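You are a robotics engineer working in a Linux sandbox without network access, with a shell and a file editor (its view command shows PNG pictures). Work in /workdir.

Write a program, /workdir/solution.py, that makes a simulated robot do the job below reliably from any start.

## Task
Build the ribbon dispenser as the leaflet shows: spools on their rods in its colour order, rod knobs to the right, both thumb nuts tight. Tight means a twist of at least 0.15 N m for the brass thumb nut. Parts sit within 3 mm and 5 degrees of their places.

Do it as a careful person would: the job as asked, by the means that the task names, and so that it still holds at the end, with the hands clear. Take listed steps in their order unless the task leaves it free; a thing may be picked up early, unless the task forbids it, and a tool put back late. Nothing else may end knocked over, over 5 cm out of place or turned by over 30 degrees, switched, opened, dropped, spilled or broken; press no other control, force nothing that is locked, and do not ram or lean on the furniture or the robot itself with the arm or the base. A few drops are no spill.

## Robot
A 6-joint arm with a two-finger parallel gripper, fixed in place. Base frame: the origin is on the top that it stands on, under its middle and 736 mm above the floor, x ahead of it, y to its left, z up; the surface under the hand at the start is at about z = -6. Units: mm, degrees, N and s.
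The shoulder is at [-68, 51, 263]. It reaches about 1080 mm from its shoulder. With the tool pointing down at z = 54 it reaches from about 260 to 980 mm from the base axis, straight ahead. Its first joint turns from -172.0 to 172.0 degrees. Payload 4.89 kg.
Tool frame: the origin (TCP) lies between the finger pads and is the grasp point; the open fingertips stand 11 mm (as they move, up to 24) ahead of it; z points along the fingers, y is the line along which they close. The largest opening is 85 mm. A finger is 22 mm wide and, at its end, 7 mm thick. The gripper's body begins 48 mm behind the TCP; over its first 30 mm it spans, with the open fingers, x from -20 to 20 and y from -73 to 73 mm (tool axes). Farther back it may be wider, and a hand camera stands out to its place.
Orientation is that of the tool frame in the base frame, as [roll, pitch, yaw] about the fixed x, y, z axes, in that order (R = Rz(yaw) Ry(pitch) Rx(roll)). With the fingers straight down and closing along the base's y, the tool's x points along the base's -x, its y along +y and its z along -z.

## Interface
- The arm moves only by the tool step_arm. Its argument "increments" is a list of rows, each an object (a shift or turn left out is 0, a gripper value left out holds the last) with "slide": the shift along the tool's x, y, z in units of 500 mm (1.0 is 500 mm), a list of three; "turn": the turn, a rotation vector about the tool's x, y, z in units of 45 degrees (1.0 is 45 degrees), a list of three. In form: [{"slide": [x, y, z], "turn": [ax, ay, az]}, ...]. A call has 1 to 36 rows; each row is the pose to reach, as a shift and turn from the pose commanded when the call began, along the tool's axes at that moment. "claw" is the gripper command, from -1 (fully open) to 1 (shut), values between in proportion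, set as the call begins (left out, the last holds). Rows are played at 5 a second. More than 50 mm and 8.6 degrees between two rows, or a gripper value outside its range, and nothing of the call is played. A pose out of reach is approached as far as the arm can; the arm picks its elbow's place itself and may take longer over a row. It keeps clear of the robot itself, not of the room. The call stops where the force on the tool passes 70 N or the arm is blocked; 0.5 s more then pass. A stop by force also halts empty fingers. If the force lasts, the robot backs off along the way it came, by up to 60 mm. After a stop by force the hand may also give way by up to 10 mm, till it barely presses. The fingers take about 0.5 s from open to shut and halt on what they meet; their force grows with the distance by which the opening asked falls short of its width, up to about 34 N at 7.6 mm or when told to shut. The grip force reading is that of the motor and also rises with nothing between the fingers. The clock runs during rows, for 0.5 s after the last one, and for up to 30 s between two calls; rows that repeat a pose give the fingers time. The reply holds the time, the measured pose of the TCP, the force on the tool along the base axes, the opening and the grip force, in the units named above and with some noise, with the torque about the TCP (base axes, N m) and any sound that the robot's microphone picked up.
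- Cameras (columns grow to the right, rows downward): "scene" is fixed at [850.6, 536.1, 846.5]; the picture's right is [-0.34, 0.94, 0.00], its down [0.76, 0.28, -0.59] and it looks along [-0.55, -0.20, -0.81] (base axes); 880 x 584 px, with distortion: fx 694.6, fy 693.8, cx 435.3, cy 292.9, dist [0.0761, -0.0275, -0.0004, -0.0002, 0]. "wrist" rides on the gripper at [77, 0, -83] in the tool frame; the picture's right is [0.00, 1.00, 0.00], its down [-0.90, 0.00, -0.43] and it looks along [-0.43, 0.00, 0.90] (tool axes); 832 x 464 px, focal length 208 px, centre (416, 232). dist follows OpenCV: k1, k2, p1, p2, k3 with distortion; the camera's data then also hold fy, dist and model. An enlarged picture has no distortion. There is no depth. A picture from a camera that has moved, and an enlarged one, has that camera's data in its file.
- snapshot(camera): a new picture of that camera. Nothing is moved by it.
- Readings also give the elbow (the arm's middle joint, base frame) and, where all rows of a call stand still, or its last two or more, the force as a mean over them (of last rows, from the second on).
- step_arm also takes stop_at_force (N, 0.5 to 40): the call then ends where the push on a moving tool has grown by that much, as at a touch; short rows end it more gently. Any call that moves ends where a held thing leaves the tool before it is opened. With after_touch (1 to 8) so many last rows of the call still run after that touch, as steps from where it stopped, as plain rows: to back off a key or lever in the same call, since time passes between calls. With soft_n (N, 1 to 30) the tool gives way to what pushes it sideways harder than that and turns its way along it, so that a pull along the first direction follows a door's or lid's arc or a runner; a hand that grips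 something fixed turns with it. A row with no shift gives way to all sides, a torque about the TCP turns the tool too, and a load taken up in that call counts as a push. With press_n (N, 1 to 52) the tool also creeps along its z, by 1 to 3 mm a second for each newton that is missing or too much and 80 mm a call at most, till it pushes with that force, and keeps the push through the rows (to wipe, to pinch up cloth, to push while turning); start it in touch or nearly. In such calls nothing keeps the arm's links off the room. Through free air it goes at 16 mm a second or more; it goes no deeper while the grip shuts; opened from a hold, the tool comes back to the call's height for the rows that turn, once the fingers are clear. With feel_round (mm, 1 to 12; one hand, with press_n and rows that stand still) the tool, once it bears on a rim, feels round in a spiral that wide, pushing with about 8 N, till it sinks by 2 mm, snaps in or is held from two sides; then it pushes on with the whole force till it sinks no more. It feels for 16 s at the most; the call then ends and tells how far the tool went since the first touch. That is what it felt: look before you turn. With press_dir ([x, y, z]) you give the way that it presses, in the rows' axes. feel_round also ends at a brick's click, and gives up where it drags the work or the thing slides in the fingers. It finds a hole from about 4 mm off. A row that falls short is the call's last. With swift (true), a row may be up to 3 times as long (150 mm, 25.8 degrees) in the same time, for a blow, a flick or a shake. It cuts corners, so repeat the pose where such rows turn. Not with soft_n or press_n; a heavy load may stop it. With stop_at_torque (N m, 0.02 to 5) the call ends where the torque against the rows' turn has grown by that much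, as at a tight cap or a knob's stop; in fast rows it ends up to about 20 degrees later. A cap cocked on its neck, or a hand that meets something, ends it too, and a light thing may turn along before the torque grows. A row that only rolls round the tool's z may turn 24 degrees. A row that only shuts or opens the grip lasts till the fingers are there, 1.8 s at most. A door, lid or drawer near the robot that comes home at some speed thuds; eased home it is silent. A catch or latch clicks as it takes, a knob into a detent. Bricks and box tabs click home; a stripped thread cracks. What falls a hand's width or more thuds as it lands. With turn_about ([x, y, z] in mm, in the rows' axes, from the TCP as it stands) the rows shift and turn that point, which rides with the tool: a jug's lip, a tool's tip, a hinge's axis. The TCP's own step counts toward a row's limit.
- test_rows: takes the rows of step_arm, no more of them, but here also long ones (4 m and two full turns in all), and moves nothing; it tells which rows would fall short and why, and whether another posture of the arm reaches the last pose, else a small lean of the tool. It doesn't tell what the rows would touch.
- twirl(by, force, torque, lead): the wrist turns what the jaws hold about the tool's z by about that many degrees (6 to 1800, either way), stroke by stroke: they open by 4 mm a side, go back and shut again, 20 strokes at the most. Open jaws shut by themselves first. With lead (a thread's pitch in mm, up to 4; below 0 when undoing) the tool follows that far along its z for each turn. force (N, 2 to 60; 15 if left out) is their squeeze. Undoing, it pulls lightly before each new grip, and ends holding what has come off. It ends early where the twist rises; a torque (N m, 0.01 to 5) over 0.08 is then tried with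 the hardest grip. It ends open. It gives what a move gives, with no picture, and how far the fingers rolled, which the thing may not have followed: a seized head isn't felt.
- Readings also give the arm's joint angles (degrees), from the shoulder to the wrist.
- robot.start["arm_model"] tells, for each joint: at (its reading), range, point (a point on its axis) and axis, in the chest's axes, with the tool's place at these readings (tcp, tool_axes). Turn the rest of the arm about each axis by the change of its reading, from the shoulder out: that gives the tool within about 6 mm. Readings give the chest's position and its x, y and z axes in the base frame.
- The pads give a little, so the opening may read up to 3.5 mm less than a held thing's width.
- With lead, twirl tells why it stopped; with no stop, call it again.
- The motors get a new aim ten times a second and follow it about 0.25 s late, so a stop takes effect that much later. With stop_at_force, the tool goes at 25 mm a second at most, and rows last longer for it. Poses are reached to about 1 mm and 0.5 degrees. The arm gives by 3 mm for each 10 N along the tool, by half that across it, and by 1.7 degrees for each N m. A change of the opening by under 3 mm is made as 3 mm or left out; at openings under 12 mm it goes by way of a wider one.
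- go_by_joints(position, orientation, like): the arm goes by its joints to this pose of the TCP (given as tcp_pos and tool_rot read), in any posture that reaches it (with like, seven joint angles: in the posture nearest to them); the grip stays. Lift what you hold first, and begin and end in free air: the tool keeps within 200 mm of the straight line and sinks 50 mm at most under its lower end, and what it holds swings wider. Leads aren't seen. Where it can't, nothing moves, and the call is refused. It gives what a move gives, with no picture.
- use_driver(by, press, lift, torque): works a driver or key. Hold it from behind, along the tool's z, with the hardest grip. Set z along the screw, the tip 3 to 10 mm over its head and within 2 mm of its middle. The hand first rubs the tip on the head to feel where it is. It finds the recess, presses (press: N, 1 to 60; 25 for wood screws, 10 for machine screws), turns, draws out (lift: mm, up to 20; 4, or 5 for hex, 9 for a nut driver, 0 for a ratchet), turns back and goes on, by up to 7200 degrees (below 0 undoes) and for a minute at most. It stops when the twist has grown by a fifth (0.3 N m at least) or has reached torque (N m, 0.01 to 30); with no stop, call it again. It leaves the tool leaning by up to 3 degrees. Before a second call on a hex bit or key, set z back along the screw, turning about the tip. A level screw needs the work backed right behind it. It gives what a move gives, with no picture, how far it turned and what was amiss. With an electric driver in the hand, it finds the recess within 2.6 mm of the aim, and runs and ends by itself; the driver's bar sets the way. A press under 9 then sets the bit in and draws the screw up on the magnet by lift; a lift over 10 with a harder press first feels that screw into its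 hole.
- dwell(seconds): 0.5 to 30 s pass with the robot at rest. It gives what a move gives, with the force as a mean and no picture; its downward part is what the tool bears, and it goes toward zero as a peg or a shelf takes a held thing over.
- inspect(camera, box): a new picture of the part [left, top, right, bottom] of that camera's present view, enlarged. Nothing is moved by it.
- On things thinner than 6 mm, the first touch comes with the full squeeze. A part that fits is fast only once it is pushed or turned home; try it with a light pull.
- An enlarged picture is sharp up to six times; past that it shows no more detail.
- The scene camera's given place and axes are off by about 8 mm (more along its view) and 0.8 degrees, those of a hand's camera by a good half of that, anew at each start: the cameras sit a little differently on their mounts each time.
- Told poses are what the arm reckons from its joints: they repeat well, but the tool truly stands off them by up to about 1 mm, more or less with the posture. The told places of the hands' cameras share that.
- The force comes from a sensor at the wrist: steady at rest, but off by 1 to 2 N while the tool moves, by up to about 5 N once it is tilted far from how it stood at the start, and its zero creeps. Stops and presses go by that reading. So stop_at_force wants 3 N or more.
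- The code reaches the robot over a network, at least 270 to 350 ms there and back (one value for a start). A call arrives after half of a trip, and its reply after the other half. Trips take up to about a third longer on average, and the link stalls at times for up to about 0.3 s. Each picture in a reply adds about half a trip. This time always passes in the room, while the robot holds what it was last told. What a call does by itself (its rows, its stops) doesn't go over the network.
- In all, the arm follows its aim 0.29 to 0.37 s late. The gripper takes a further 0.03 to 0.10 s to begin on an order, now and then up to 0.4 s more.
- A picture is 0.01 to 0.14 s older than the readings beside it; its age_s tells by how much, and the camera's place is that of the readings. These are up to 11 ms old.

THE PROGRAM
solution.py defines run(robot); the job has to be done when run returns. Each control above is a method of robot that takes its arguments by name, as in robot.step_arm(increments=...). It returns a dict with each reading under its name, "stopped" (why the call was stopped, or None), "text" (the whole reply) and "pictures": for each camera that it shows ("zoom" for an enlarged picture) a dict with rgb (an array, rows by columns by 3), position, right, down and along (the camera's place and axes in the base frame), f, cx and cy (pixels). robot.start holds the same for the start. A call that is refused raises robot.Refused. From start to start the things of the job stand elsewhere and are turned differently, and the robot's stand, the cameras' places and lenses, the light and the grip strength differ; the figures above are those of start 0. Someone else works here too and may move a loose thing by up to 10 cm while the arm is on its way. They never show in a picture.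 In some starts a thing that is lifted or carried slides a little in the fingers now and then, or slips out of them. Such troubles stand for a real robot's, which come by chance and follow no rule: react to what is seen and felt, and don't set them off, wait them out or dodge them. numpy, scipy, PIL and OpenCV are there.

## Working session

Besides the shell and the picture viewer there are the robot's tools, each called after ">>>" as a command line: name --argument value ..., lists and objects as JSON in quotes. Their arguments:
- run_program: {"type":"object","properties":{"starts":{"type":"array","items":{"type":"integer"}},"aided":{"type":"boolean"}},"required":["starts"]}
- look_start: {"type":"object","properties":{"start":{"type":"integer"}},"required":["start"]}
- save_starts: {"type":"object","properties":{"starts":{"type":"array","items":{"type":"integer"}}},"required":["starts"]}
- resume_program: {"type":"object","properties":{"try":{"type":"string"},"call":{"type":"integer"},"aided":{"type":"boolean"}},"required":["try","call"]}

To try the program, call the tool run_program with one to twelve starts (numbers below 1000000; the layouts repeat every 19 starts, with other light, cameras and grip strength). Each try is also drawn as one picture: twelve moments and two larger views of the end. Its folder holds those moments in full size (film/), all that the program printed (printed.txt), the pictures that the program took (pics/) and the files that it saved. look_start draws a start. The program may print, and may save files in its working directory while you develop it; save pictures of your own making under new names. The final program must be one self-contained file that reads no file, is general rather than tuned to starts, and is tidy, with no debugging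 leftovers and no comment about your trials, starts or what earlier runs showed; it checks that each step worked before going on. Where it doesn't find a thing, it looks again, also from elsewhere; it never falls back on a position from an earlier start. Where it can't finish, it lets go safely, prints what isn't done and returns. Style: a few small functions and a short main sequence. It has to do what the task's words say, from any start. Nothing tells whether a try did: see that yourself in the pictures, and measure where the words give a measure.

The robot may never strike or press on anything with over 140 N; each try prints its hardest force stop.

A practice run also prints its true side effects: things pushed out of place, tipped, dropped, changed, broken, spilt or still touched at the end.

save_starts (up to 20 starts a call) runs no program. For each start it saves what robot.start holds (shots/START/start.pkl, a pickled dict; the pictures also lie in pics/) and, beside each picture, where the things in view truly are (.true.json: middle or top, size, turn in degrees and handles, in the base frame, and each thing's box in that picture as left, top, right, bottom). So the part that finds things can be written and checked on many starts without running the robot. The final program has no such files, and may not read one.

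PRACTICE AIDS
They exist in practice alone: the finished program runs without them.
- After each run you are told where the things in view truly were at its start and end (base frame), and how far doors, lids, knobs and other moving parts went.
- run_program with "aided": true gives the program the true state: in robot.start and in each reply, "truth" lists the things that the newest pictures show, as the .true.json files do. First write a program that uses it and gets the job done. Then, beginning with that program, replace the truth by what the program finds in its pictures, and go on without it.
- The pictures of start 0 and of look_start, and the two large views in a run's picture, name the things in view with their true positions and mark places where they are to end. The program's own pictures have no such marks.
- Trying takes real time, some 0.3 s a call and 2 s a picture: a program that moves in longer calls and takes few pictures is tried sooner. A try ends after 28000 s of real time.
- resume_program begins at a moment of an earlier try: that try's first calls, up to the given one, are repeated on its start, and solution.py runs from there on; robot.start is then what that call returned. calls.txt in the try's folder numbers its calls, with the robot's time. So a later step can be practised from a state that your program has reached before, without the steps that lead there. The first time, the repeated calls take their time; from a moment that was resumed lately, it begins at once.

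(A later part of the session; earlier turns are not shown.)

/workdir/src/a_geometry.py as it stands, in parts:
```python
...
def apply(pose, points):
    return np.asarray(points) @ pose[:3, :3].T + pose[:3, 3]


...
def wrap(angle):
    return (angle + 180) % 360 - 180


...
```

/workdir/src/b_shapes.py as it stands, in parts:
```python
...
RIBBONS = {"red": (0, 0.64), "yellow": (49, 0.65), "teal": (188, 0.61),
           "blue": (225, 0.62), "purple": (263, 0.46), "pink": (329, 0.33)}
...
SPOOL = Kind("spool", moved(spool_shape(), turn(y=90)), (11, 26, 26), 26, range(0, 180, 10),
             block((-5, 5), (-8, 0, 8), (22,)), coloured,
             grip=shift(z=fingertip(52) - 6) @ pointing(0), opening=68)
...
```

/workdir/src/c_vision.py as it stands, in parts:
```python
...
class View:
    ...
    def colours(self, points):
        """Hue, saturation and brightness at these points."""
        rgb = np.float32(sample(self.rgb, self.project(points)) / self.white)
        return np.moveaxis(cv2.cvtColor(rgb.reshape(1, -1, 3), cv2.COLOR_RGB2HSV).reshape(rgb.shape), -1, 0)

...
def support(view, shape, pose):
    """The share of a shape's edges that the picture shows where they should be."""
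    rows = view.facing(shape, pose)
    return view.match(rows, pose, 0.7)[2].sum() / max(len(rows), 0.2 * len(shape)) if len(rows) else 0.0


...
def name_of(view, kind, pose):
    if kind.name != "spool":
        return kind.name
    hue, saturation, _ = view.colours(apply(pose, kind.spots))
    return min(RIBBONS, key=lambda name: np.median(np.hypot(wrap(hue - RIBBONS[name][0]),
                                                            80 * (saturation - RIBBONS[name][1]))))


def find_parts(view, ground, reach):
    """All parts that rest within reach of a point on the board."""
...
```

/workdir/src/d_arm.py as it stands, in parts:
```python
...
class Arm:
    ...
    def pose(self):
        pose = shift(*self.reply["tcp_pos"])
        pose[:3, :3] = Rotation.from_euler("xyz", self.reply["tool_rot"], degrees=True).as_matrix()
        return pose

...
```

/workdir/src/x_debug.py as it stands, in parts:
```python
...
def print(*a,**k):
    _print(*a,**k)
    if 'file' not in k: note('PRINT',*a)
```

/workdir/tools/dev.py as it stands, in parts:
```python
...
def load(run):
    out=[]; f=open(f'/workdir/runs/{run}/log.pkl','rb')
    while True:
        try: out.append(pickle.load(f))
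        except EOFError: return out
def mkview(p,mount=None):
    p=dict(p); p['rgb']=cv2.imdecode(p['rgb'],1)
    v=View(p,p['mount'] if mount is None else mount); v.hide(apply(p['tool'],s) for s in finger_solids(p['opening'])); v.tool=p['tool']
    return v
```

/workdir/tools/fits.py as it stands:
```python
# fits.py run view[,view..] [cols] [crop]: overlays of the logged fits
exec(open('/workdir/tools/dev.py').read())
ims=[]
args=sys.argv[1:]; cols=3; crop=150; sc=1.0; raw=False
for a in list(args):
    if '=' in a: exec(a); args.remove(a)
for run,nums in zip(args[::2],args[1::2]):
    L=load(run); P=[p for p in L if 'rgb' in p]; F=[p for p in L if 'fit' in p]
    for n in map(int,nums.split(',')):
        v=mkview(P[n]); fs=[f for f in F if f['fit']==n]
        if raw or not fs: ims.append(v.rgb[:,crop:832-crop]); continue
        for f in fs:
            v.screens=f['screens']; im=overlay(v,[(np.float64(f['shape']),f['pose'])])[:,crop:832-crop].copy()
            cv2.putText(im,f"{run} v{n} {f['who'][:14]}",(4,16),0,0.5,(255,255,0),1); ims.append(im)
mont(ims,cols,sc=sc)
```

```bash
cd /workdir && cat > tools/st.sh <<'E'
#!/bin/bash
# st.sh run "step regexp" [grep filter]
cd /workdir; awk -v p="$2" '/^STEP/{on=($0~p)} on' runs/$1/debug.txt | grep -E "${3:-.}" | sed -E 's/ +/ /g; s/\[ /[/g; s/\. / /g; s/\.\]/]/g; s/ \]/]/g; s/<fit_[a-z]*//; s/ Tz -?0\.0[0-9]?//; s/<carry//' | cut -c1-${4:-150}
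E
chmod +x tools/st.sh; tools/st.sh 018_start5 "right panel"; tools/st.sh 018_start5 "P yellow" ; tools/st.sh 018_start5 "rod of the teal|P pink" "FIT|SURV|PRINT|test_rows"; tools/st.sh 018_start2 "guide" | head -5;  tools/st.sh 018_start3 "P pink" | head -14
```

```text
STEP right panel
 #41 t93 travel<survey [-112.1 88.8 241.4] F [1.2 -0.8 0.8] op 85.1 
 SURVEY v13 pink[-229 -57] blue[-139 -53] yellow^[-139 52] panel[-199 62]
 #44 t101 travel<pick [-199.3 61.7 120.5] F [-0.3 -0.3 0.1] op 30.4 
 FIT v14 close_look<pick 0.85 [-199.7 62 31.5] d [-0.2 -0.5 0 0 0 0.2] -true green side [-0.1 0.3 -1.3] tilt 0
 #46 t104 move_exactly<pick [-199.4 61.8 110.7] F [-0.3 -0.1 0.1] op 30.4 
 #47 t107 move_exactly<pick [-200 61.9 60.8] F [0.4 -0 0.3] op 30.4 
 #48 t109 grip<pick [-199.8 61.9 60.9] F [0.5 0 0.4] op 8.0 
 #49 t111 pick [-200 61.6 100.9] F [0.4 0 -0.5] op 8.0 
 #50 t114 travel [40.3 17.3 98.1] F [0.2 0.5 0.2] op 8.0 
 FIT v15 look_at_held 0.68 [40.1 18.4 68.7] d [-0 0.3 -0 0 -2 -0] -true green side [0.2 1.5 -1.1] tilt 0
 FIT v15 look_at_held 0.69 [40 19.1 68.3] d [0 0.4 0.4 0 -3.4 -0] -true green side [0.1 2.2 -1.5] tilt 0
 FIT v16 look_at_base 0.93 [-0 -0.3 25.4] d [0.4 -1 0.4 0 0 -0] -true dispenser [0.9 0.1 -0.4] tilt 0
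 #53 t118 move_exactly<insert [41.1 16.8 84.5] F [0.1 0.1 0.1] op 8.0 
 #54 t120 lower<insert [40.7 16.1 78.8] F [0.4 0.3 0.7] op 8.0 STOP
 #55 t122 move_exactly<insert [41.8 16.7 84.5] F [0.1 -0 -0.4] op 8.0 
 #56 t124 lower<insert [41.4 17.2 79.8] F [-0.1 0.2 -0.6] op 8.0 STOP
 #57 t125 move_exactly<insert [40.1 16.2 84.8] F [0.6 0.1 -0.1] op 8.0 
 #58 t128 lower<insert [40.8 16.5 78.4] F [0.2 0.2 0.8] op 8.0 STOP
 #59 t129 move_exactly<insert [40.6 16.8 84.4] F [0.3 -0 -0.6] op 8.0 
 #60 t132 lower<insert [41 18 77] F [0.1 0.5 -0.6] op 8.0 STOP
 #61 t134 move_exactly<insert [40.2 15.1 84.3] F [0.5 0.5 -0.4] op 8.0 
 #62 t135 move_exactly<insert [40.2 15.1 84.3] F [0.4 0.4 -0.6] op 8.0 
 #63 t137 move_exactly<insert [40.2 15.1 84.3] F [0.3 0.1 -0.6] op 8.0 
 #64 t138 move_exactly<insert [41.2 15.8 84.6] F [0.1 0.3 -0.5] op 8.0 
 #65 t140 lower<insert [40.6 16.1 78.7] F [-0.2 0.5 1.1] op 8.0 STOP
PRINT right panel: the part does not go in.
 #66 t144 travel [-199.6 60.5 106.9] F [0.3 -0.2 -0.4] op 8.0 
 FIT v17 look_at_held 0.72 [-199.7 61.1 76.7] d [-0.9 -0.3 0.8 0 1.1 0] -true green side [0.1 2.2 -2.2] tilt 2
 FIT v17 look_at_held 0.62 [-199.8 61 77.1] d [0.2 -0.2 0.4 -0 -1.2 0] -true green side [0.1 2.2 -1.8] tilt 2
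 #68 t147 move_exactly<let_go [-199.1 60.6 91.5] F [0.1 -0.1 -0.1] op 8.0 
 #69 t149 move_exactly<let_go [-199.1 60.6 91.5] F [-0.1 -0.2 0.1] op 8.0 
 #70 t150 move_exactly<let_go [-199.3 61.7 91.3] F [-0.2 -0.2 0.1] op 8.0 
 #71 t152 move_exactly<let_go [-200.3 60.8 92] F [0.3 0.3 -0.2] op 8.0 
 #72 t155 lower<let_go [-199.5 61.6 72.9] F [0.6 1 0.5] op 8.0 STOP
 #73 t157 grip<release [-199.6 61.4 72.8] F [0.2 0.1 0.1] op 16.0 
 #74 t159 release<let_go [-200.5 62.2 132.9] F [0.3 -0.2 -0.2] op 16.0 
 #76 t164 travel<survey [-98.1 -29.3 240.9] F [0.5 -0.2 0.5] op 84.7 
 SURVEY v18 nut[-91 -118] pink[-230 -58] blue[-141 -52] teal[-111 -196] yellow^[-138 35] panel[-200 63]
 #79 t172 travel<pick [-200 62.5 121.1] F [0.1 0.3 0.1] op 30.0 
 FIT v19 close_look<pick 0.85 [-199.5 62.7 31.5] d [-0.1 0.7 0 0 0 -0.1] -true green side [0 -0.3 -1.3] tilt 0
 #81 t175 move_exactly<pick [-199.1 63.1 111.1] F [-0.2 -0.3 0.5] op 30.0 
 #82 t179 move_exactly<pick [-199.7 62.6 61.4] F [-0.1 0.1 0.6] op 30.0 
 #83 t180 grip<pick [-199.4 62.4 61.6] F [1.1 -0.1 0.7] op 8.0 
 #84 t182 pick [-199.9 62.2 100.8] F [0.4 0 -0.3] op 8.0 
 #85 t186 travel [40.6 15.8 98.6] F [-0 -0.1 0.3] op 8.0 
 FIT v20 look_at_held 0.75 [40.6 16.8 68.5] d [-0.4 0.1 0 0 -0.6 -0] -true green side [0.8 1.3 -1.4] tilt 0
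 FIT v20 look_at_held 0.71 [40.5 17.5 68.3] d [0.4 0.2 0.3 -0 -3.6 -0] -true green side [0.7 2 -1.5] tilt 0
 FIT v21 look_at_base 0.90 [0.1 -0.3 25.2] d [0.1 0 0.2 0 0 0] -true dispenser [1 0.1 -0.7] tilt 0
 #88 t189 move_exactly<insert [40.3 15.6 84.8] F [0.1 0.1 0.4] op 8.0 
 #89 t192 lower<insert [41 16.4 78.8] F [-0.3 0.5 -0.4] op 8.0 STOP
 #90 t193 move_exactly<insert [41.2 16 85] F [0.1 0.1 -0.6] op 8.0 
 #91 t195 lower<insert [40.9 16.2 79.4] F [-0.9 0.9 0.6] op 8.0 STOP
 #92 t197 move_exactly<insert [40.1 15.4 84.6] F [0.2 -0.1 -0.4] op 8.0 
 #93 t199 move_exactly<insert [40 15.6 84.4] F [0.2 0.1 -0.3] op 8.0 
 #94 t202 lower<insert [40.4 16 67.1] F [0.5 0.2 0.8] op 8.0 STOP
 #95 t204 grip<release [39.7 15.4 67] F [-0.2 0.2 0.7] op 16.0 
 #96 t206 release [39.7 15.9 127.6] F [0.1 -0 -0.3] op 16.0 
 FIT v22 confirm 0.82 [40.5 15.3 37.3] d [1.4 -0.1 -0.4 0.7 -1.3 0.4] -true green side [0.7 -0.2 -1.5] tilt 0
STEP yellow spool
 #361 t767 travel<survey [223 -181.9 241.7] F [0.6 -0.1 0.5] op 85.1 
 SURVEY v73 yellow[133 -162] nut[-9 -135]
 #365 t777 travel<pick [132.8 -167.9 85.5] F [-1.1 0.4 -2.3] op 68.4 
 FIT v74 close_look<pick 1.00 [133.9 -161.3 11.1] d [0.3 -0.7 -0.1 -1 -0.5 -0] -true yellow rib [1.1 1.2 -0.7] tilt 0
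 #367 t780 move_exactly<pick [133.9 -167.8 75.3] F [-1.1 0.1 -2.1] op 68.4 
 #368 t783 move_exactly<pick [134 -167.7 25.3] F [-1 0.3 -2] op 68.4 
 #369 t785 grip<pick [134.1 -167.7 25.4] F [-0.6 0.4 -2.1] op 52.1 
 #370 t787 pick<stand_up [134.4 -168.1 65.1] F [-1.1 0.4 -2.7] op 52.1 
 #371 t793 travel [140.1 -164.9 139.6] F [-1 0.3 -2.8] op 52.1 
 #372 t795 travel [140.3 -164.2 57.4] F [-1.3 0.4 -2.5] op 52.1 
 FIT v75 look_at_held 1.00 [139.8 -149.5 50.8] d [-0.1 0.5 0.4 0 0.3 -0] -true yellow rib [-0.1 1.3 -1] tilt 91
 FIT v75 look_at_held 1.00 [139.8 -149.5 50.8] d [-0.1 0.5 0.4 0 0.6 0] -true yellow rib [-0.1 1.3 -1.1] tilt 91
 #374 t798 move_exactly<stand_up [140.6 -165 38.7] F [-1.1 0.4 -2.3] op 52.1 
 #375 t800 lower<stand_up [140.3 -164.9 32.1] F [-1.3 0.2 -2] op 52.1 STOP
 #376 t802 grip<release [140.3 -164.9 32.1] F [-1.1 0.5 -2.3] op 66.9 
 #377 t804 release<stand_up [140.1 -207.5 74] F [-1.1 0.5 -2.7] op 66.9 
 #379 t808 travel<pick [139.8 -150.7 100.5] F [0.3 0.4 0.6] op 66.9 
 FIT v76 close_look<pick 0.97 [136.6 -149.9 26] d [-0.1 -3.4 0 0 0 1.1] -true yellow rib [-0.5 0.8 -0.8] tilt 90
 #381 t811 move_exactly<pick [137.1 -149.6 90.5] F [0.3 0.1 0.7] op 66.9 
 #382 t814 move_exactly<pick [136.7 -149.8 40.4] F [0.2 0.1 0.4] op 66.9 
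 #383 t816 grip<pick [136.7 -149.8 40.6] F [0.1 0.1 0.7] op 52.1 
 #384 t818 pick [136.7 -149.8 80.6] F [0.3 0.3 0.1] op 52.1 
 #385 t824 travel [22.8 -16.4 122] F [0.1 0.3 -0.6] op 52.1 
 FIT v77 look_at_held 0.98 [22.8 -11.9 107.4] d [-0.4 0.5 0.7 -0 1.2 0] -true yellow rib [0.4 1.3 -1.5] tilt 90
 FIT v77 look_at_held 0.98 [22.6 -12 107.6] d [-0.2 0.5 0.4 -0 1.2 0] -true yellow rib [0.2 1.2 -1.2] tilt 90
 FIT v78 look_at_base 0.85 [-0.3 0.1 25.1] d [-0.3 -0.3 0.1 0 0 0] -true dispenser [0.6 0.5 -0.8] tilt 0
 #388 t827 move_exactly [22.3 -17.8 118.7] F [-0.2 0.4 -0.5] op 52.1 
 #389 t828 move_exactly [22.3 -17.8 117.6] F [-0.3 0.4 -0.5] op 52.1 
 #390 t832 move_exactly [22.4 -17.1 66.9] F [-0.6 0.4 -0.9] op 52.1 
 #391 t833 move_exactly [22.6 -17.3 65.9] F [-0.2 0.4 -0.6] op 52.1 
 #392 t835 move_exactly [21.3 -16.9 65.8] F [-0.3 0.5 -0.5] op 52.1 
 #393 t837 lower [21.6 -17.1 62.5] F [-0.2 0.2 0.3] op 51.7 STOP
 #394 t838 grip<release [22.1 -17.3 62.8] F [-0.9 -1.6 0.4] op 57.4 
 #395 t841 release [20.7 -32.8 120.5] F [-0.2 0.5 -0.4] op 57.4 
 FIT v79 confirm 1.00 [20.7 -11.7 47.1] d [-1.5 1.1 -0.9 -0.2 1.2 0.2] -true yellow rib [-1.1 0.7 -1.7] tilt 90
 SURVEY v44 bar[255 53] yellow[136 -161] red[218 -69] rod[148 50]
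PRINT rod of the teal spool's row: there is no room for the hand.
 SURVEY v45 bar[255 53] yellow[136 -160] rod[145 49] red[218 -70]
 FIT v46 close_look<pick 0.80 [144.9 49.5 17] d [0.3 0.5 0 0 0 0.4] -true spool rod [0.2 0.1 -0.8] tilt 90
 FIT v47 look_at_held 0.80 [111 40.8 97.9] d [-0.9 0.3 0.4 0 0.4 0] -true spool rod [0.9 0.7 -0.9] tilt 105
 FIT v47 look_at_held 0.68 [110.6 41.1 94.1] d [4.2 0.5 -2.8 0 -7.1 0] -true spool rod [0.6 0.9 -4.7] tilt 105
 FIT v48 look_at_base 0.90 [0.2 -1.3 24.3] d [-0.5 -1.2 -0.7 0 0 0.2] -true dispenser [1.1 -0.9 -1.6] tilt 0
 FIT v49 confirm 0.74 [4.5 46.2 53.4] d [0.5 -0.4 1.2 2.2 1.4 0.1] -true spool rod [-0.3 0.1 -0.4] tilt 90
 SURVEY v50 nut[-92 -118] pink[-230 -58] yellow^[-206 64]
 test_rows can_reach<best_reachable would fall short: row 5 (row 5: the arm would meet the robot's body; short by 22.0 mm and 11.0 degrees; no clear p
 FIT v51 close_look<pick 1.00 [-230.4 -57.5 11.5] d [0.4 -0.1 -0.3 -0.5 0.6 0] -true pink ribbo [0.8 0.7 -0.4] tilt 0
 FIT v52 look_at_held 0.96 [-220.8 -50.2 50.8] d [-0.1 0.7 0.3 0 0.8 0] -true pink ribbo [-0.7 0.9 -1] tilt 90
 FIT v52 look_at_held 0.96 [-220.8 -50.3 50.9] d [0 0.7 0.2 0 0.6 0] -true pink ribbo [-0.7 0.9 -1] tilt 90
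 test_rows can_reach<best_reachable would fall short: row 2 (row 2: the arm would meet the robot's body; short by 37.0 mm and 25.0 degrees; another po
 test_rows can_reach<best_reachable would fall short: row 4, 5, 6, 7 (row 4: the arm would meet the robot's body; short by 9.0 mm and 25.0 degrees; an
PRINT pink spool: there is no room for the hand.
 SURVEY v53 nut[-92 -118] yellow^[-205 68] pink^[-212 -49]
 FIT v54 close_look<pick 0.98 [-222.6 -49.2 26] d [0.1 -10.5 0 0 0 0.9] -true pink ribbo [0.2 0.4 -0.8] tilt 90
PRINT pink spool: the part is not where it was.
 SURVEY v55 nut[-92 -118] yellow^[-204 63] yellow^[-141 60]
 SURVEY v56 nut[-91 -118] yellow^[-138 36]
 SURVEY v57 nut[-8 -133] nut[-92 -120] yellow[133 -159]
 SURVEY v58 bar[254 53] red[218 -72] yellow[134 -163] rod[202 49]
 test_rows can_reach<locate would fall short: row 1 (row 1: joint 3 at its end (1 is at the shoulder); short by 75.0 mm and 3.0 degrees; no clear post
 test_rows can_reach<locate would fall short: row 1 (row 1: joint 3 at its end (1 is at the shoulder); short by 85.0 mm and 4.0 degrees; no clear post
 SURVEY v59 nut[-6 -133] nut[-90 -120]
 SURVEY v60 yellow^[-208 62]
 SURVEY v61 nut[-93 -118] pink^[-223 -49] yellow^[-207 50]
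 FIT v62 close_look<pick 0.99 [-222.8 -49.3 26] d [-0 0.7 0 0 0 0.7] -true pink ribbo [0.1 0.2 -0.8] tilt 90
 FIT v63 look_at_held 0.98 [-17.6 -13.2 106.6] d [-0.3 0.5 1 -0 0.6 0] -true pink ribbo [0.4 1 -1.3] tilt 90
 FIT v63 look_at_held 1.00 [-17.6 -13.1 106.5] d [-0.3 0.5 1 0 0.7 -0] -true pink ribbo [0.4 1 -1.3] tilt 90
 FIT v64 look_at_base 0.91 [-0 0.6 24.4] d [-0.2 1.9 -0.6 0 0 -0.4] -true dispenser [0.9 1 -1.4] tilt 0
 FIT v65 confirm 0.87 [-24.7 -11.4 46.8] d [-0.2 0.9 -0.6 0.8 3 0.4] -true pink ribbo [0.3 1 -2] tilt 90
STEP guide bar
 test_rows can_reach<locate would fall short: row 2 (row 2: joint 3 at its end (1 is at the shoulder); short by 47.0 mm and 1.0 degrees; no clear post
 #374 t790 travel<survey [-98.3 -33.3 241] F [0.9 -0.1 0.5] op 84.7 
 SURVEY v75 nut[-44 -122]
 #377 t795 travel<survey [89.3 -115.9 240.9] F [0.2 -0.1 0.2] op 84.7 
STEP pink spool
 #211 t432 travel<survey [-145.9 -94.7 240.6] F [0.6 -0.5 -0.4] op 85.1 
 SURVEY v44 pink[-231 -59] yellow^[-207 65] yellow^[-207 42]
 #215 t442 travel<pick [-230.8 -65.8 86.1] F [1.2 -2.1 0.1] Tz 0.11 op 68.3 
 FIT v45 close_look<pick 1.00 [-229.8 -58.2 11.8] d [0.5 -1 -0.2 -0.6 -0.1 0] -true pink ribbo [1.6 -0.2 0.5] tilt 0
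 #217 t444 move_exactly<pick [-230 -65.2 76.1] F [1.2 -1.8 0] Tz 0.12 op 68.3 
 #218 t448 move_exactly<pick [-229.8 -65.5 25.8] F [1.5 -1.8 0.3] Tz 0.14 op 68.3 
 #219 t449 move_exactly<pick [-229.8 -65.6 25.8] F [1.4 -1.7 0.3] Tz 0.13 op 68.3 
 #220 t451 move_exactly<pick [-230.7 -65 26.1] F [1.5 -1.6 0.6] Tz 0.14 op 68.3 
 #221 t453 grip<pick [-230.7 -65.1 26.1] F [1.7 -1.7 0.5] Tz 0.17 op 52.1 
 #222 t455 pick<stand_up [-230.8 -64.8 66] F [1.2 -2 -0.8] op 52.1 
 #223 t458 travel [-232.4 -64.7 140.7] F [1.6 -1.5 -0.5] Tz 0.15 op 52.1 out of reach, approached as far as the arm can: row 8 (row 8: the arm would m
PRINT pink spool: a pose is out of reach.
 #224 t460 travel [-230.1 -64.4 70.4] F [1 -1.6 0.1] Tz 0.1 op 52.1 
```

```bash
cd /workdir && tools/st.sh 018_start5 "rod of the pink" | head -24 | tail -16;  tools/st.sh 018_start5 "rod of the teal" | tail -17; tools/st.sh 018_start2 "rod of the pink" | tail -21;  grep -h confirm runs/018_start[235]/debug.txt | grep -v green | sed -E 's/ +/ /g; s/FIT//; s/confirm<fit_//' | cut -c1-120; grep -h -e PRINT -e SURVEY runs/018_start2/debug.txt | sed -n '1,3p;14,20p'; python3 tools/fits.py 018_start5 15,82 cols=4 crop=290
```

```text
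 #406 t864 pick [198.9 -15.5 70.7] F [-0.5 0.3 -1.5] op 16.7 
 #407 t869 travel [168.7 -19.3 129.2] F [0.3 0.1 0.5] op 16.7 
 FIT v82 look_at_held 0.77 [111 -18.3 99.2] d [-1 0.5 -0 -0 0.7 -0] -true spool rod [1.1 0.3 -0.6] tilt 105
 FIT v82 look_at_held 0.69 [109.5 -18.2 97.2] d [3.7 0.6 -2.8 -0 -4.4 0] -true spool rod [-0.4 0.4 -2.6] tilt 105
 FIT v83 look_at_base 0.93 [-0.7 -1.2 24.3] d [-0.4 -1.4 -0.7 0 0 -0] -true dispenser [0.2 -0.9 -1.5] tilt 0
 #410 t873 move_exactly [161.6 -14.6 123.5] F [0.8 -0.1 0.7] op 16.7 
 #411 t876 fit_rod [161.7 -14.7 98.8] F [0.5 -0.1 2.4] op 16.7 
 #412 t878 fit_rod [153.2 -14.7 98.2] F [1 -0.1 0.7] op 16.3 
 #413 t880 fit_rod [148.2 -14.2 98.1] F [0.8 -0.1 0.5] op 16.3 
 #414 t882 fit_rod [148.1 -14.8 84.2] F [0.3 -0.4 0.8] op 16.3 STOP
PRINT rod of the pink spool's row: the rod catches.
 #415 t887 travel [198.4 -14.4 76.8] F [-0.5 0.5 -0.8] op 16.3 
 FIT v84 look_at_held 0.72 [198.6 49.3 63] d [-0.4 -0.6 0.9 -0 1.6 0] -true spool rod [-0.6 -0.1 -0.8] tilt 89
 FIT v84 look_at_held 0.70 [199.3 49 51] d [2.6 0.1 2.2 -0 -9.3 0] -true spool rod [0.1 -0.5 -12.8] tilt 89
 #417 t890 move_exactly<let_go [199.2 -14 62.8] F [-0.5 0.4 -0.7] op 16.3 
 #418 t895 lower<let_go [199.7 -14.2 31.7] F [-1 0.2 -0.1] op 16.3 STOP
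 FIT v48 look_at_base 0.90 [0.2 -1.3 24.3] d [-0.5 -1.2 -0.7 0 0 0.2] -true dispenser [1.1 -0.9 -1.6] tilt 0
 #232 t495 move_exactly [162.3 45.7 122.9] F [0.6 -0.1 0.2] op 16.7 
 #233 t498 fit_rod [162.2 46.3 98.7] F [0.8 -0.1 2] op 16.7 
 #234 t500 fit_rod [154.1 46.3 98.1] F [0.3 -0.2 0.6] op 16.3 
 #235 t502 fit_rod [149.1 45.8 97.2] F [0.3 0.3 1] op 16.3 
 #236 t505 fit_rod [149 46.3 82.9] F [0.6 0.2 0.2] op 16.3 
 #237 t507 fit_rod [139.2 46.6 79.2] F [0.9 -0.6 0.6] op 16.3 
 #238 t509 fit_rod [132.1 45.8 75] F [0.9 0.4 0.3] op 16.3 
 #239 t512 fit_rod [117.3 46 72.2] F [1 -0.6 -0.1] op 16.3 
 #240 t514 fit_rod [110.5 46 70.7] F [0.8 -0.3 0] op 16.3 
 #241 t516 fit_rod [100.5 46.1 67.9] F [1.5 -0.6 -0.2] op 16.3 
 #242 t520 fit_rod [64.6 45.8 68.3] F [1.4 0.2 -0.1] Tz -0.1 op 16.3 
 #243 t521 fit_rod [69 45.8 67.8] F [0.9 0.4 0.2] Tz -0.16 op 16.3 
 #244 t523 lower [69.2 46.1 66.5] F [1.4 0.1 1.4] Tz -0.11 op 16.3 STOP
 #245 t524 grip<release [69.1 46.2 66.6] F [0.9 -0.6 1] op 23.9 
 #246 t527 release [88.7 45.9 122.9] F [0.5 -0.4 0.4] op 23.9 
 FIT v49 confirm 0.74 [4.5 46.2 53.4] d [0.5 -0.4 1.2 2.2 1.4 0.1] -true spool rod [-0.3 0.1 -0.4] tilt 90
 #352 t745 pick [199.2 -13.3 71.7] F [-0.4 0.2 -0.2] op 16.7 
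 #353 t750 travel [168.2 -17.8 128.3] F [-0.2 -0.1 0.4] op 16.7 
 FIT v72 look_at_held 0.82 [109.6 -18.1 97.6] d [-0.2 -0.4 0.8 -0 0.5 -0] -true spool rod [-0.8 -0.3 -1] tilt 105
 FIT v72 look_at_held 0.70 [111.6 -17.8 91] d [3.2 -0.1 -0.9 -0 -8.3 -0] -true spool rod [1.2 -0.1 -7.6] tilt 105
 FIT v73 look_at_base 0.89 [-0.3 -0.5 25] d [0.1 -0.7 -0 0 0 0.2] -true dispenser [-1.1 -0.3 -0.6] tilt 0
 #356 t753 move_exactly [163.1 -12.7 124.9] F [0.2 0.1 0.2] op 16.7 
 #357 t756 fit_rod [162.6 -12.6 99.7] F [-0.1 0.1 0.4] op 16.7 
 #358 t758 fit_rod [154.8 -12 99.3] F [0.1 -0.1 0.8] op 16.3 
 #359 t760 fit_rod [150.1 -12.1 99.2] F [0.4 -0.1 0] op 16.3 
 #360 t763 fit_rod [150.1 -12.2 84] F [0.3 0.2 0.7] op 16.3 
 #361 t765 fit_rod [139.8 -12.5 80.7] F [0.7 -0.1 -0.1] op 16.3 
 #362 t767 fit_rod [133.6 -12.6 76.4] F [1.1 -0.2 0.1] op 16.3 
 #363 t770 fit_rod [118.1 -12.8 73.6] F [0.9 -0.1 -0.6] op 16.3 
 #364 t772 fit_rod [111.4 -12.4 71.9] F [1.1 -0.2 -0.3] op 16.3 
 #365 t774 fit_rod [101.5 -12.3 68.5] F [0.9 -0.3 -0.2] op 16.3 
 #366 t778 fit_rod [66.2 -13 68.7] F [1.3 -0.5 -0.3] op 16.3 
 #367 t780 fit_rod [70 -12.8 69.1] F [0.8 -0.2 -1] op 16.3 
 #368 t781 lower [69.9 -12.7 67.8] F [1.1 0.2 -0.6] op 16.3 STOP
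 #369 t783 grip<release [70 -12.6 68] F [0.8 0 0.4] op 24.3 
 #370 t785 release [89.4 -12.8 124.4] F [0.4 -0.1 0.2] op 24.3 
 FIT v74 confirm 0.72 [4.9 -13.2 51.6] d [-0.1 -0.3 -1.4 0.7 0.1 -0] -true spool rod [-1.3 0.2 -2] tilt 90
  v24 spool 0.83 [-24. 46.5 45.9] d [-0.2 -0.3 -2. -2.1 2.9 0.5] -true teal ribbo [ 0.1 0. -1.6] tilt 90
  v31 spool 0.87 [-1.6 47. 46.1] d [-0.6 -0. -1.9 1.6 0.2 0.5] -true purple rib [-0.9 0.5 -1.4] tilt 90
  v38 spool 0.96 [22.4 47.9 48.9] d [-1.1 1.1 1.2 1. -0.2 -0.1] -true blue ribbo [-1. 0.6 0.4] tilt 90
  v43 rod 0.73 [ 6.2 45.9 51.8] d [-1.7 1. -1.1 0.6 -1.6 -0.2] -true spool rod [ 0.5 -0.1 -1.8] tilt 90
  v50 spool 0.80 [-23.7 -13.6 47. ] d [ 0.1 -0.6 -0.9 -0.9 2.9 -0. ] -true pink ribbo [ 0.5 0.1 -1.5] tilt 90
  v59 spool 0.80 [ -0.4 -13.2 46.6] d [ 1.5 -0.1 -1.7 -0.7 -1.1 -0.1] -true red ribbon [ 0.5 0.4 -0.9] tilt 90
  v66 spool 0.80 [ 22.4 -11.7 47.7] d [ 0.2 1.1 -0.2 -1.6 -2.9 -0.7] -true yellow rib [-0.1 0.4 -0.9] tilt 90
  v74 rod 0.72 [ 4.9 -13.2 51.6] d [-0.1 -0.3 -1.4 0.7 0.1 -0. ] -true spool rod [-1.3 0.2 -2. ] tilt 90
  v24 spool 0.87 [-22. 48.1 45.7] d [ 1.6 0.7 -2.5 -0.5 -0.4 -0.1] -true teal ribbo [ 2.1 0.6 -2.5] tilt 90
  v31 spool 0.98 [-0.5 48.2 47.6] d [-0.1 1. -0.6 -1.4 -1. 1.2] -true purple rib [-0.3 1. -0.6] tilt 90
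  v38 spool 0.94 [21.4 47.2 47.7] d [-1.4 -0.2 -0.8 -1.9 1.8 -0.4] -true blue ribbo [-1.4 1.2 -0.5] tilt 90
  v43 rod 0.73 [ 6.1 46. 52. ] d [-1. -0.1 -1. -0.9 -0. -0. ] -true spool rod [ 0.3 0.1 -1.2] tilt 90
  v29 spool 0.94 [-23.7 48.9 46.5] d [-0.1 1.5 -0.8 -0.9 3.5 -0.4] -true teal ribbo [-0.3 1.1 -2.4] tilt 90
  v36 spool 0.89 [-0.4 46.8 45.7] d [-0.1 0.1 -1.4 2.4 0.7 2. ] -true purple rib [ 1.1 1.1 -3.2] tilt 90
  v43 spool 0.85 [22.8 46.9 46.1] d [-0.4 -0. -1.5 0. -0.9 0.7] -true blue ribbo [ 0.3 1.3 -1.8] tilt 90
  v49 rod 0.74 [ 4.5 46.2 53.4] d [ 0.5 -0.4 1.2 2.2 1.4 0.1] -true spool rod [-0.3 0.1 -0.4] tilt 90
  v65 spool 0.87 [-24.7 -11.4 46.8] d [-0.2 0.9 -0.6 0.8 3. 0.4] -true pink ribbo [ 0.3 1. -2. ] tilt 90
  v72 spool 0.78 [ -1.9 -11.4 47.6] d [-0.4 1.2 -0.4 -3.4 -1.4 -0.4] -true red ribbon [-1. 1. -1.3] tilt 90
  v79 spool 1.00 [ 20.7 -11.7 47.1] d [-1.5 1.1 -0.9 -0.2 1.2 0.2] -true yellow rib [-1.1 0.7 -1.7] tilt 90
  SURVEY v5 red[235 -75] bar[255  55] purple[140 -75] rod[145  51] rod[200  51] yellow[ 107 -153]
  SURVEY v6 nut[ -44 -122] yellow[ 111 -152] nut[   7 -171] purple[138 -76] blue[-141  -88]
  SURVEY v7 pink[-231  -61] nut[ -44 -122] teal[-211 -186] blue[-144  -86] panel[-200   60] panel[-145   60]
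  SURVEY v60 yellow[ 109 -151] nut[   7 -171] nut[ -44 -122]
  SURVEY v67 bar[255  55]
  SURVEY v68 nut[ -44 -123] yellow^[-139   38]
  SURVEY v69 nut[ -44 -122] nut[   7 -171]
  SURVEY v70 bar[255  55] rod[199  51]
  SURVEY v75 nut[ -44 -122]
  SURVEY v76 nut[ -44 -122] nut[   7 -171]
```

View /tmp/m.png

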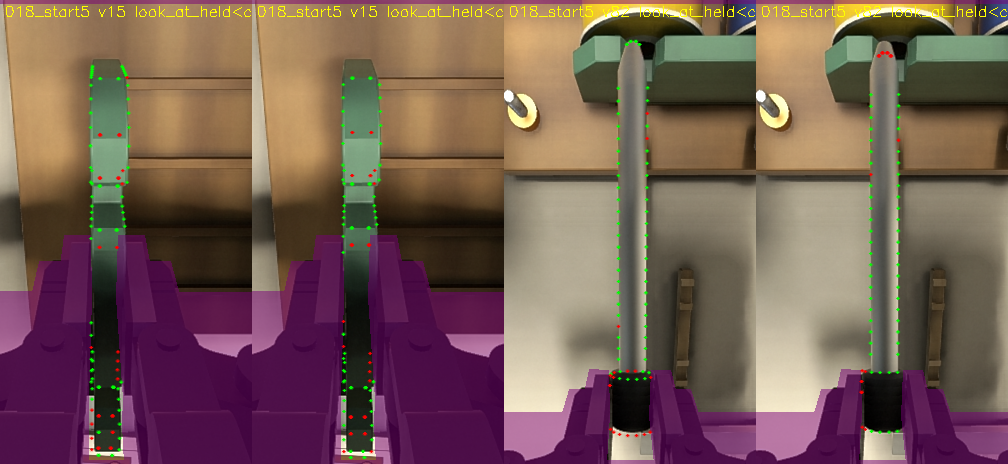

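```bash
cd /workdir && cat > /tmp/t5.py <<'E'
exec(open('/workdir/tools/dev.py').read())
import collections
R=collections.defaultdict(list)
for run,ns in (('018_start5',(5,7,13,18,50,53,55,60,61)),('018_start3',(5,7,44)),('018_start2',(5,7,68))):
    P=[p for p in load(run) if 'rgb' in p]
    for n in ns:
        v=mkview(P[n]); T=P[n]['board']
        ray=v.pose[:3,:3]@np.r_[((416,232)-v.centre)/v.focal,1]; g=v.pose[:3,3]+ray*(T[2,3]-v.pose[2,3])/ray[2]
        for p in find_parts(v,g,180):
            if p.kind.name=='spool':
                h,s,_=v.colours(apply(p.pose,p.kind.spots)); d=np.median(np.hypot(wrap(h-RIBBONS[p.name][0]),80*(s-RIBBONS[p.name][1])))
                R[p.name+('^' if p.kind is SPOOL else '')].append(f'{support(v,p.kind.shape,p.pose):.2f}/{d:.0f}')
for run in ('018_start5','018_start2'):
    L=load(run); P=[p for p in L if 'rgb' in p]
    for f in L:
        if 'fit' in f and 'close' in f['who'] and f['shape'].shape==SPOOL.shape.shape and np.allclose(f['shape'],SPOOL.shape,atol=.01):
            v=mkview(P[f['fit']]); h,s,_=v.colours(apply(f['pose'],SPOOL.spots)); n=name_of(v,SPOOL,f['pose'])
            R['close'].append(f"{n}:{np.median(h):.0f},{np.median(s):.2f}/{np.median(np.hypot(wrap(h-RIBBONS[n][0]),80*(s-RIBBONS[n][1]))):.0f}")
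for k in R: print(k,*R[k])
E
python3 /tmp/t5.py
```

```text
red 0.96/6 0.99/2 1.00/6
purple 0.90/3 1.00/1 0.97/1
yellow 0.80/10 0.84/2 0.77/5
pink 0.96/9 0.80/11 0.94/10 0.96/12 0.91/2 0.99/2 1.00/8
blue 0.90/2 0.75/3 0.93/2 0.97/1 0.88/2
teal 0.90/3 0.65/3 0.93/5 0.87/2
yellow^ 0.69/59 0.65/38 0.62/27 0.67/36 0.69/37 0.60/36 0.76/32 0.67/34 0.67/34 0.65/38 0.60/26
pink^ 0.65/11 0.71/13
close teal:190,0.65/4 purple:265,0.46/2 blue:226,0.64/2 pink:344,0.36/15 pink:340,0.35/11 red:4,0.70/6 yellow:49,0.76/9 teal:189,0.70/7 purple:265,0.47/7 blue:226,0.68/5 pink:338,0.37/10 red:6,0.72/9 yellow:51,0.79/11
```

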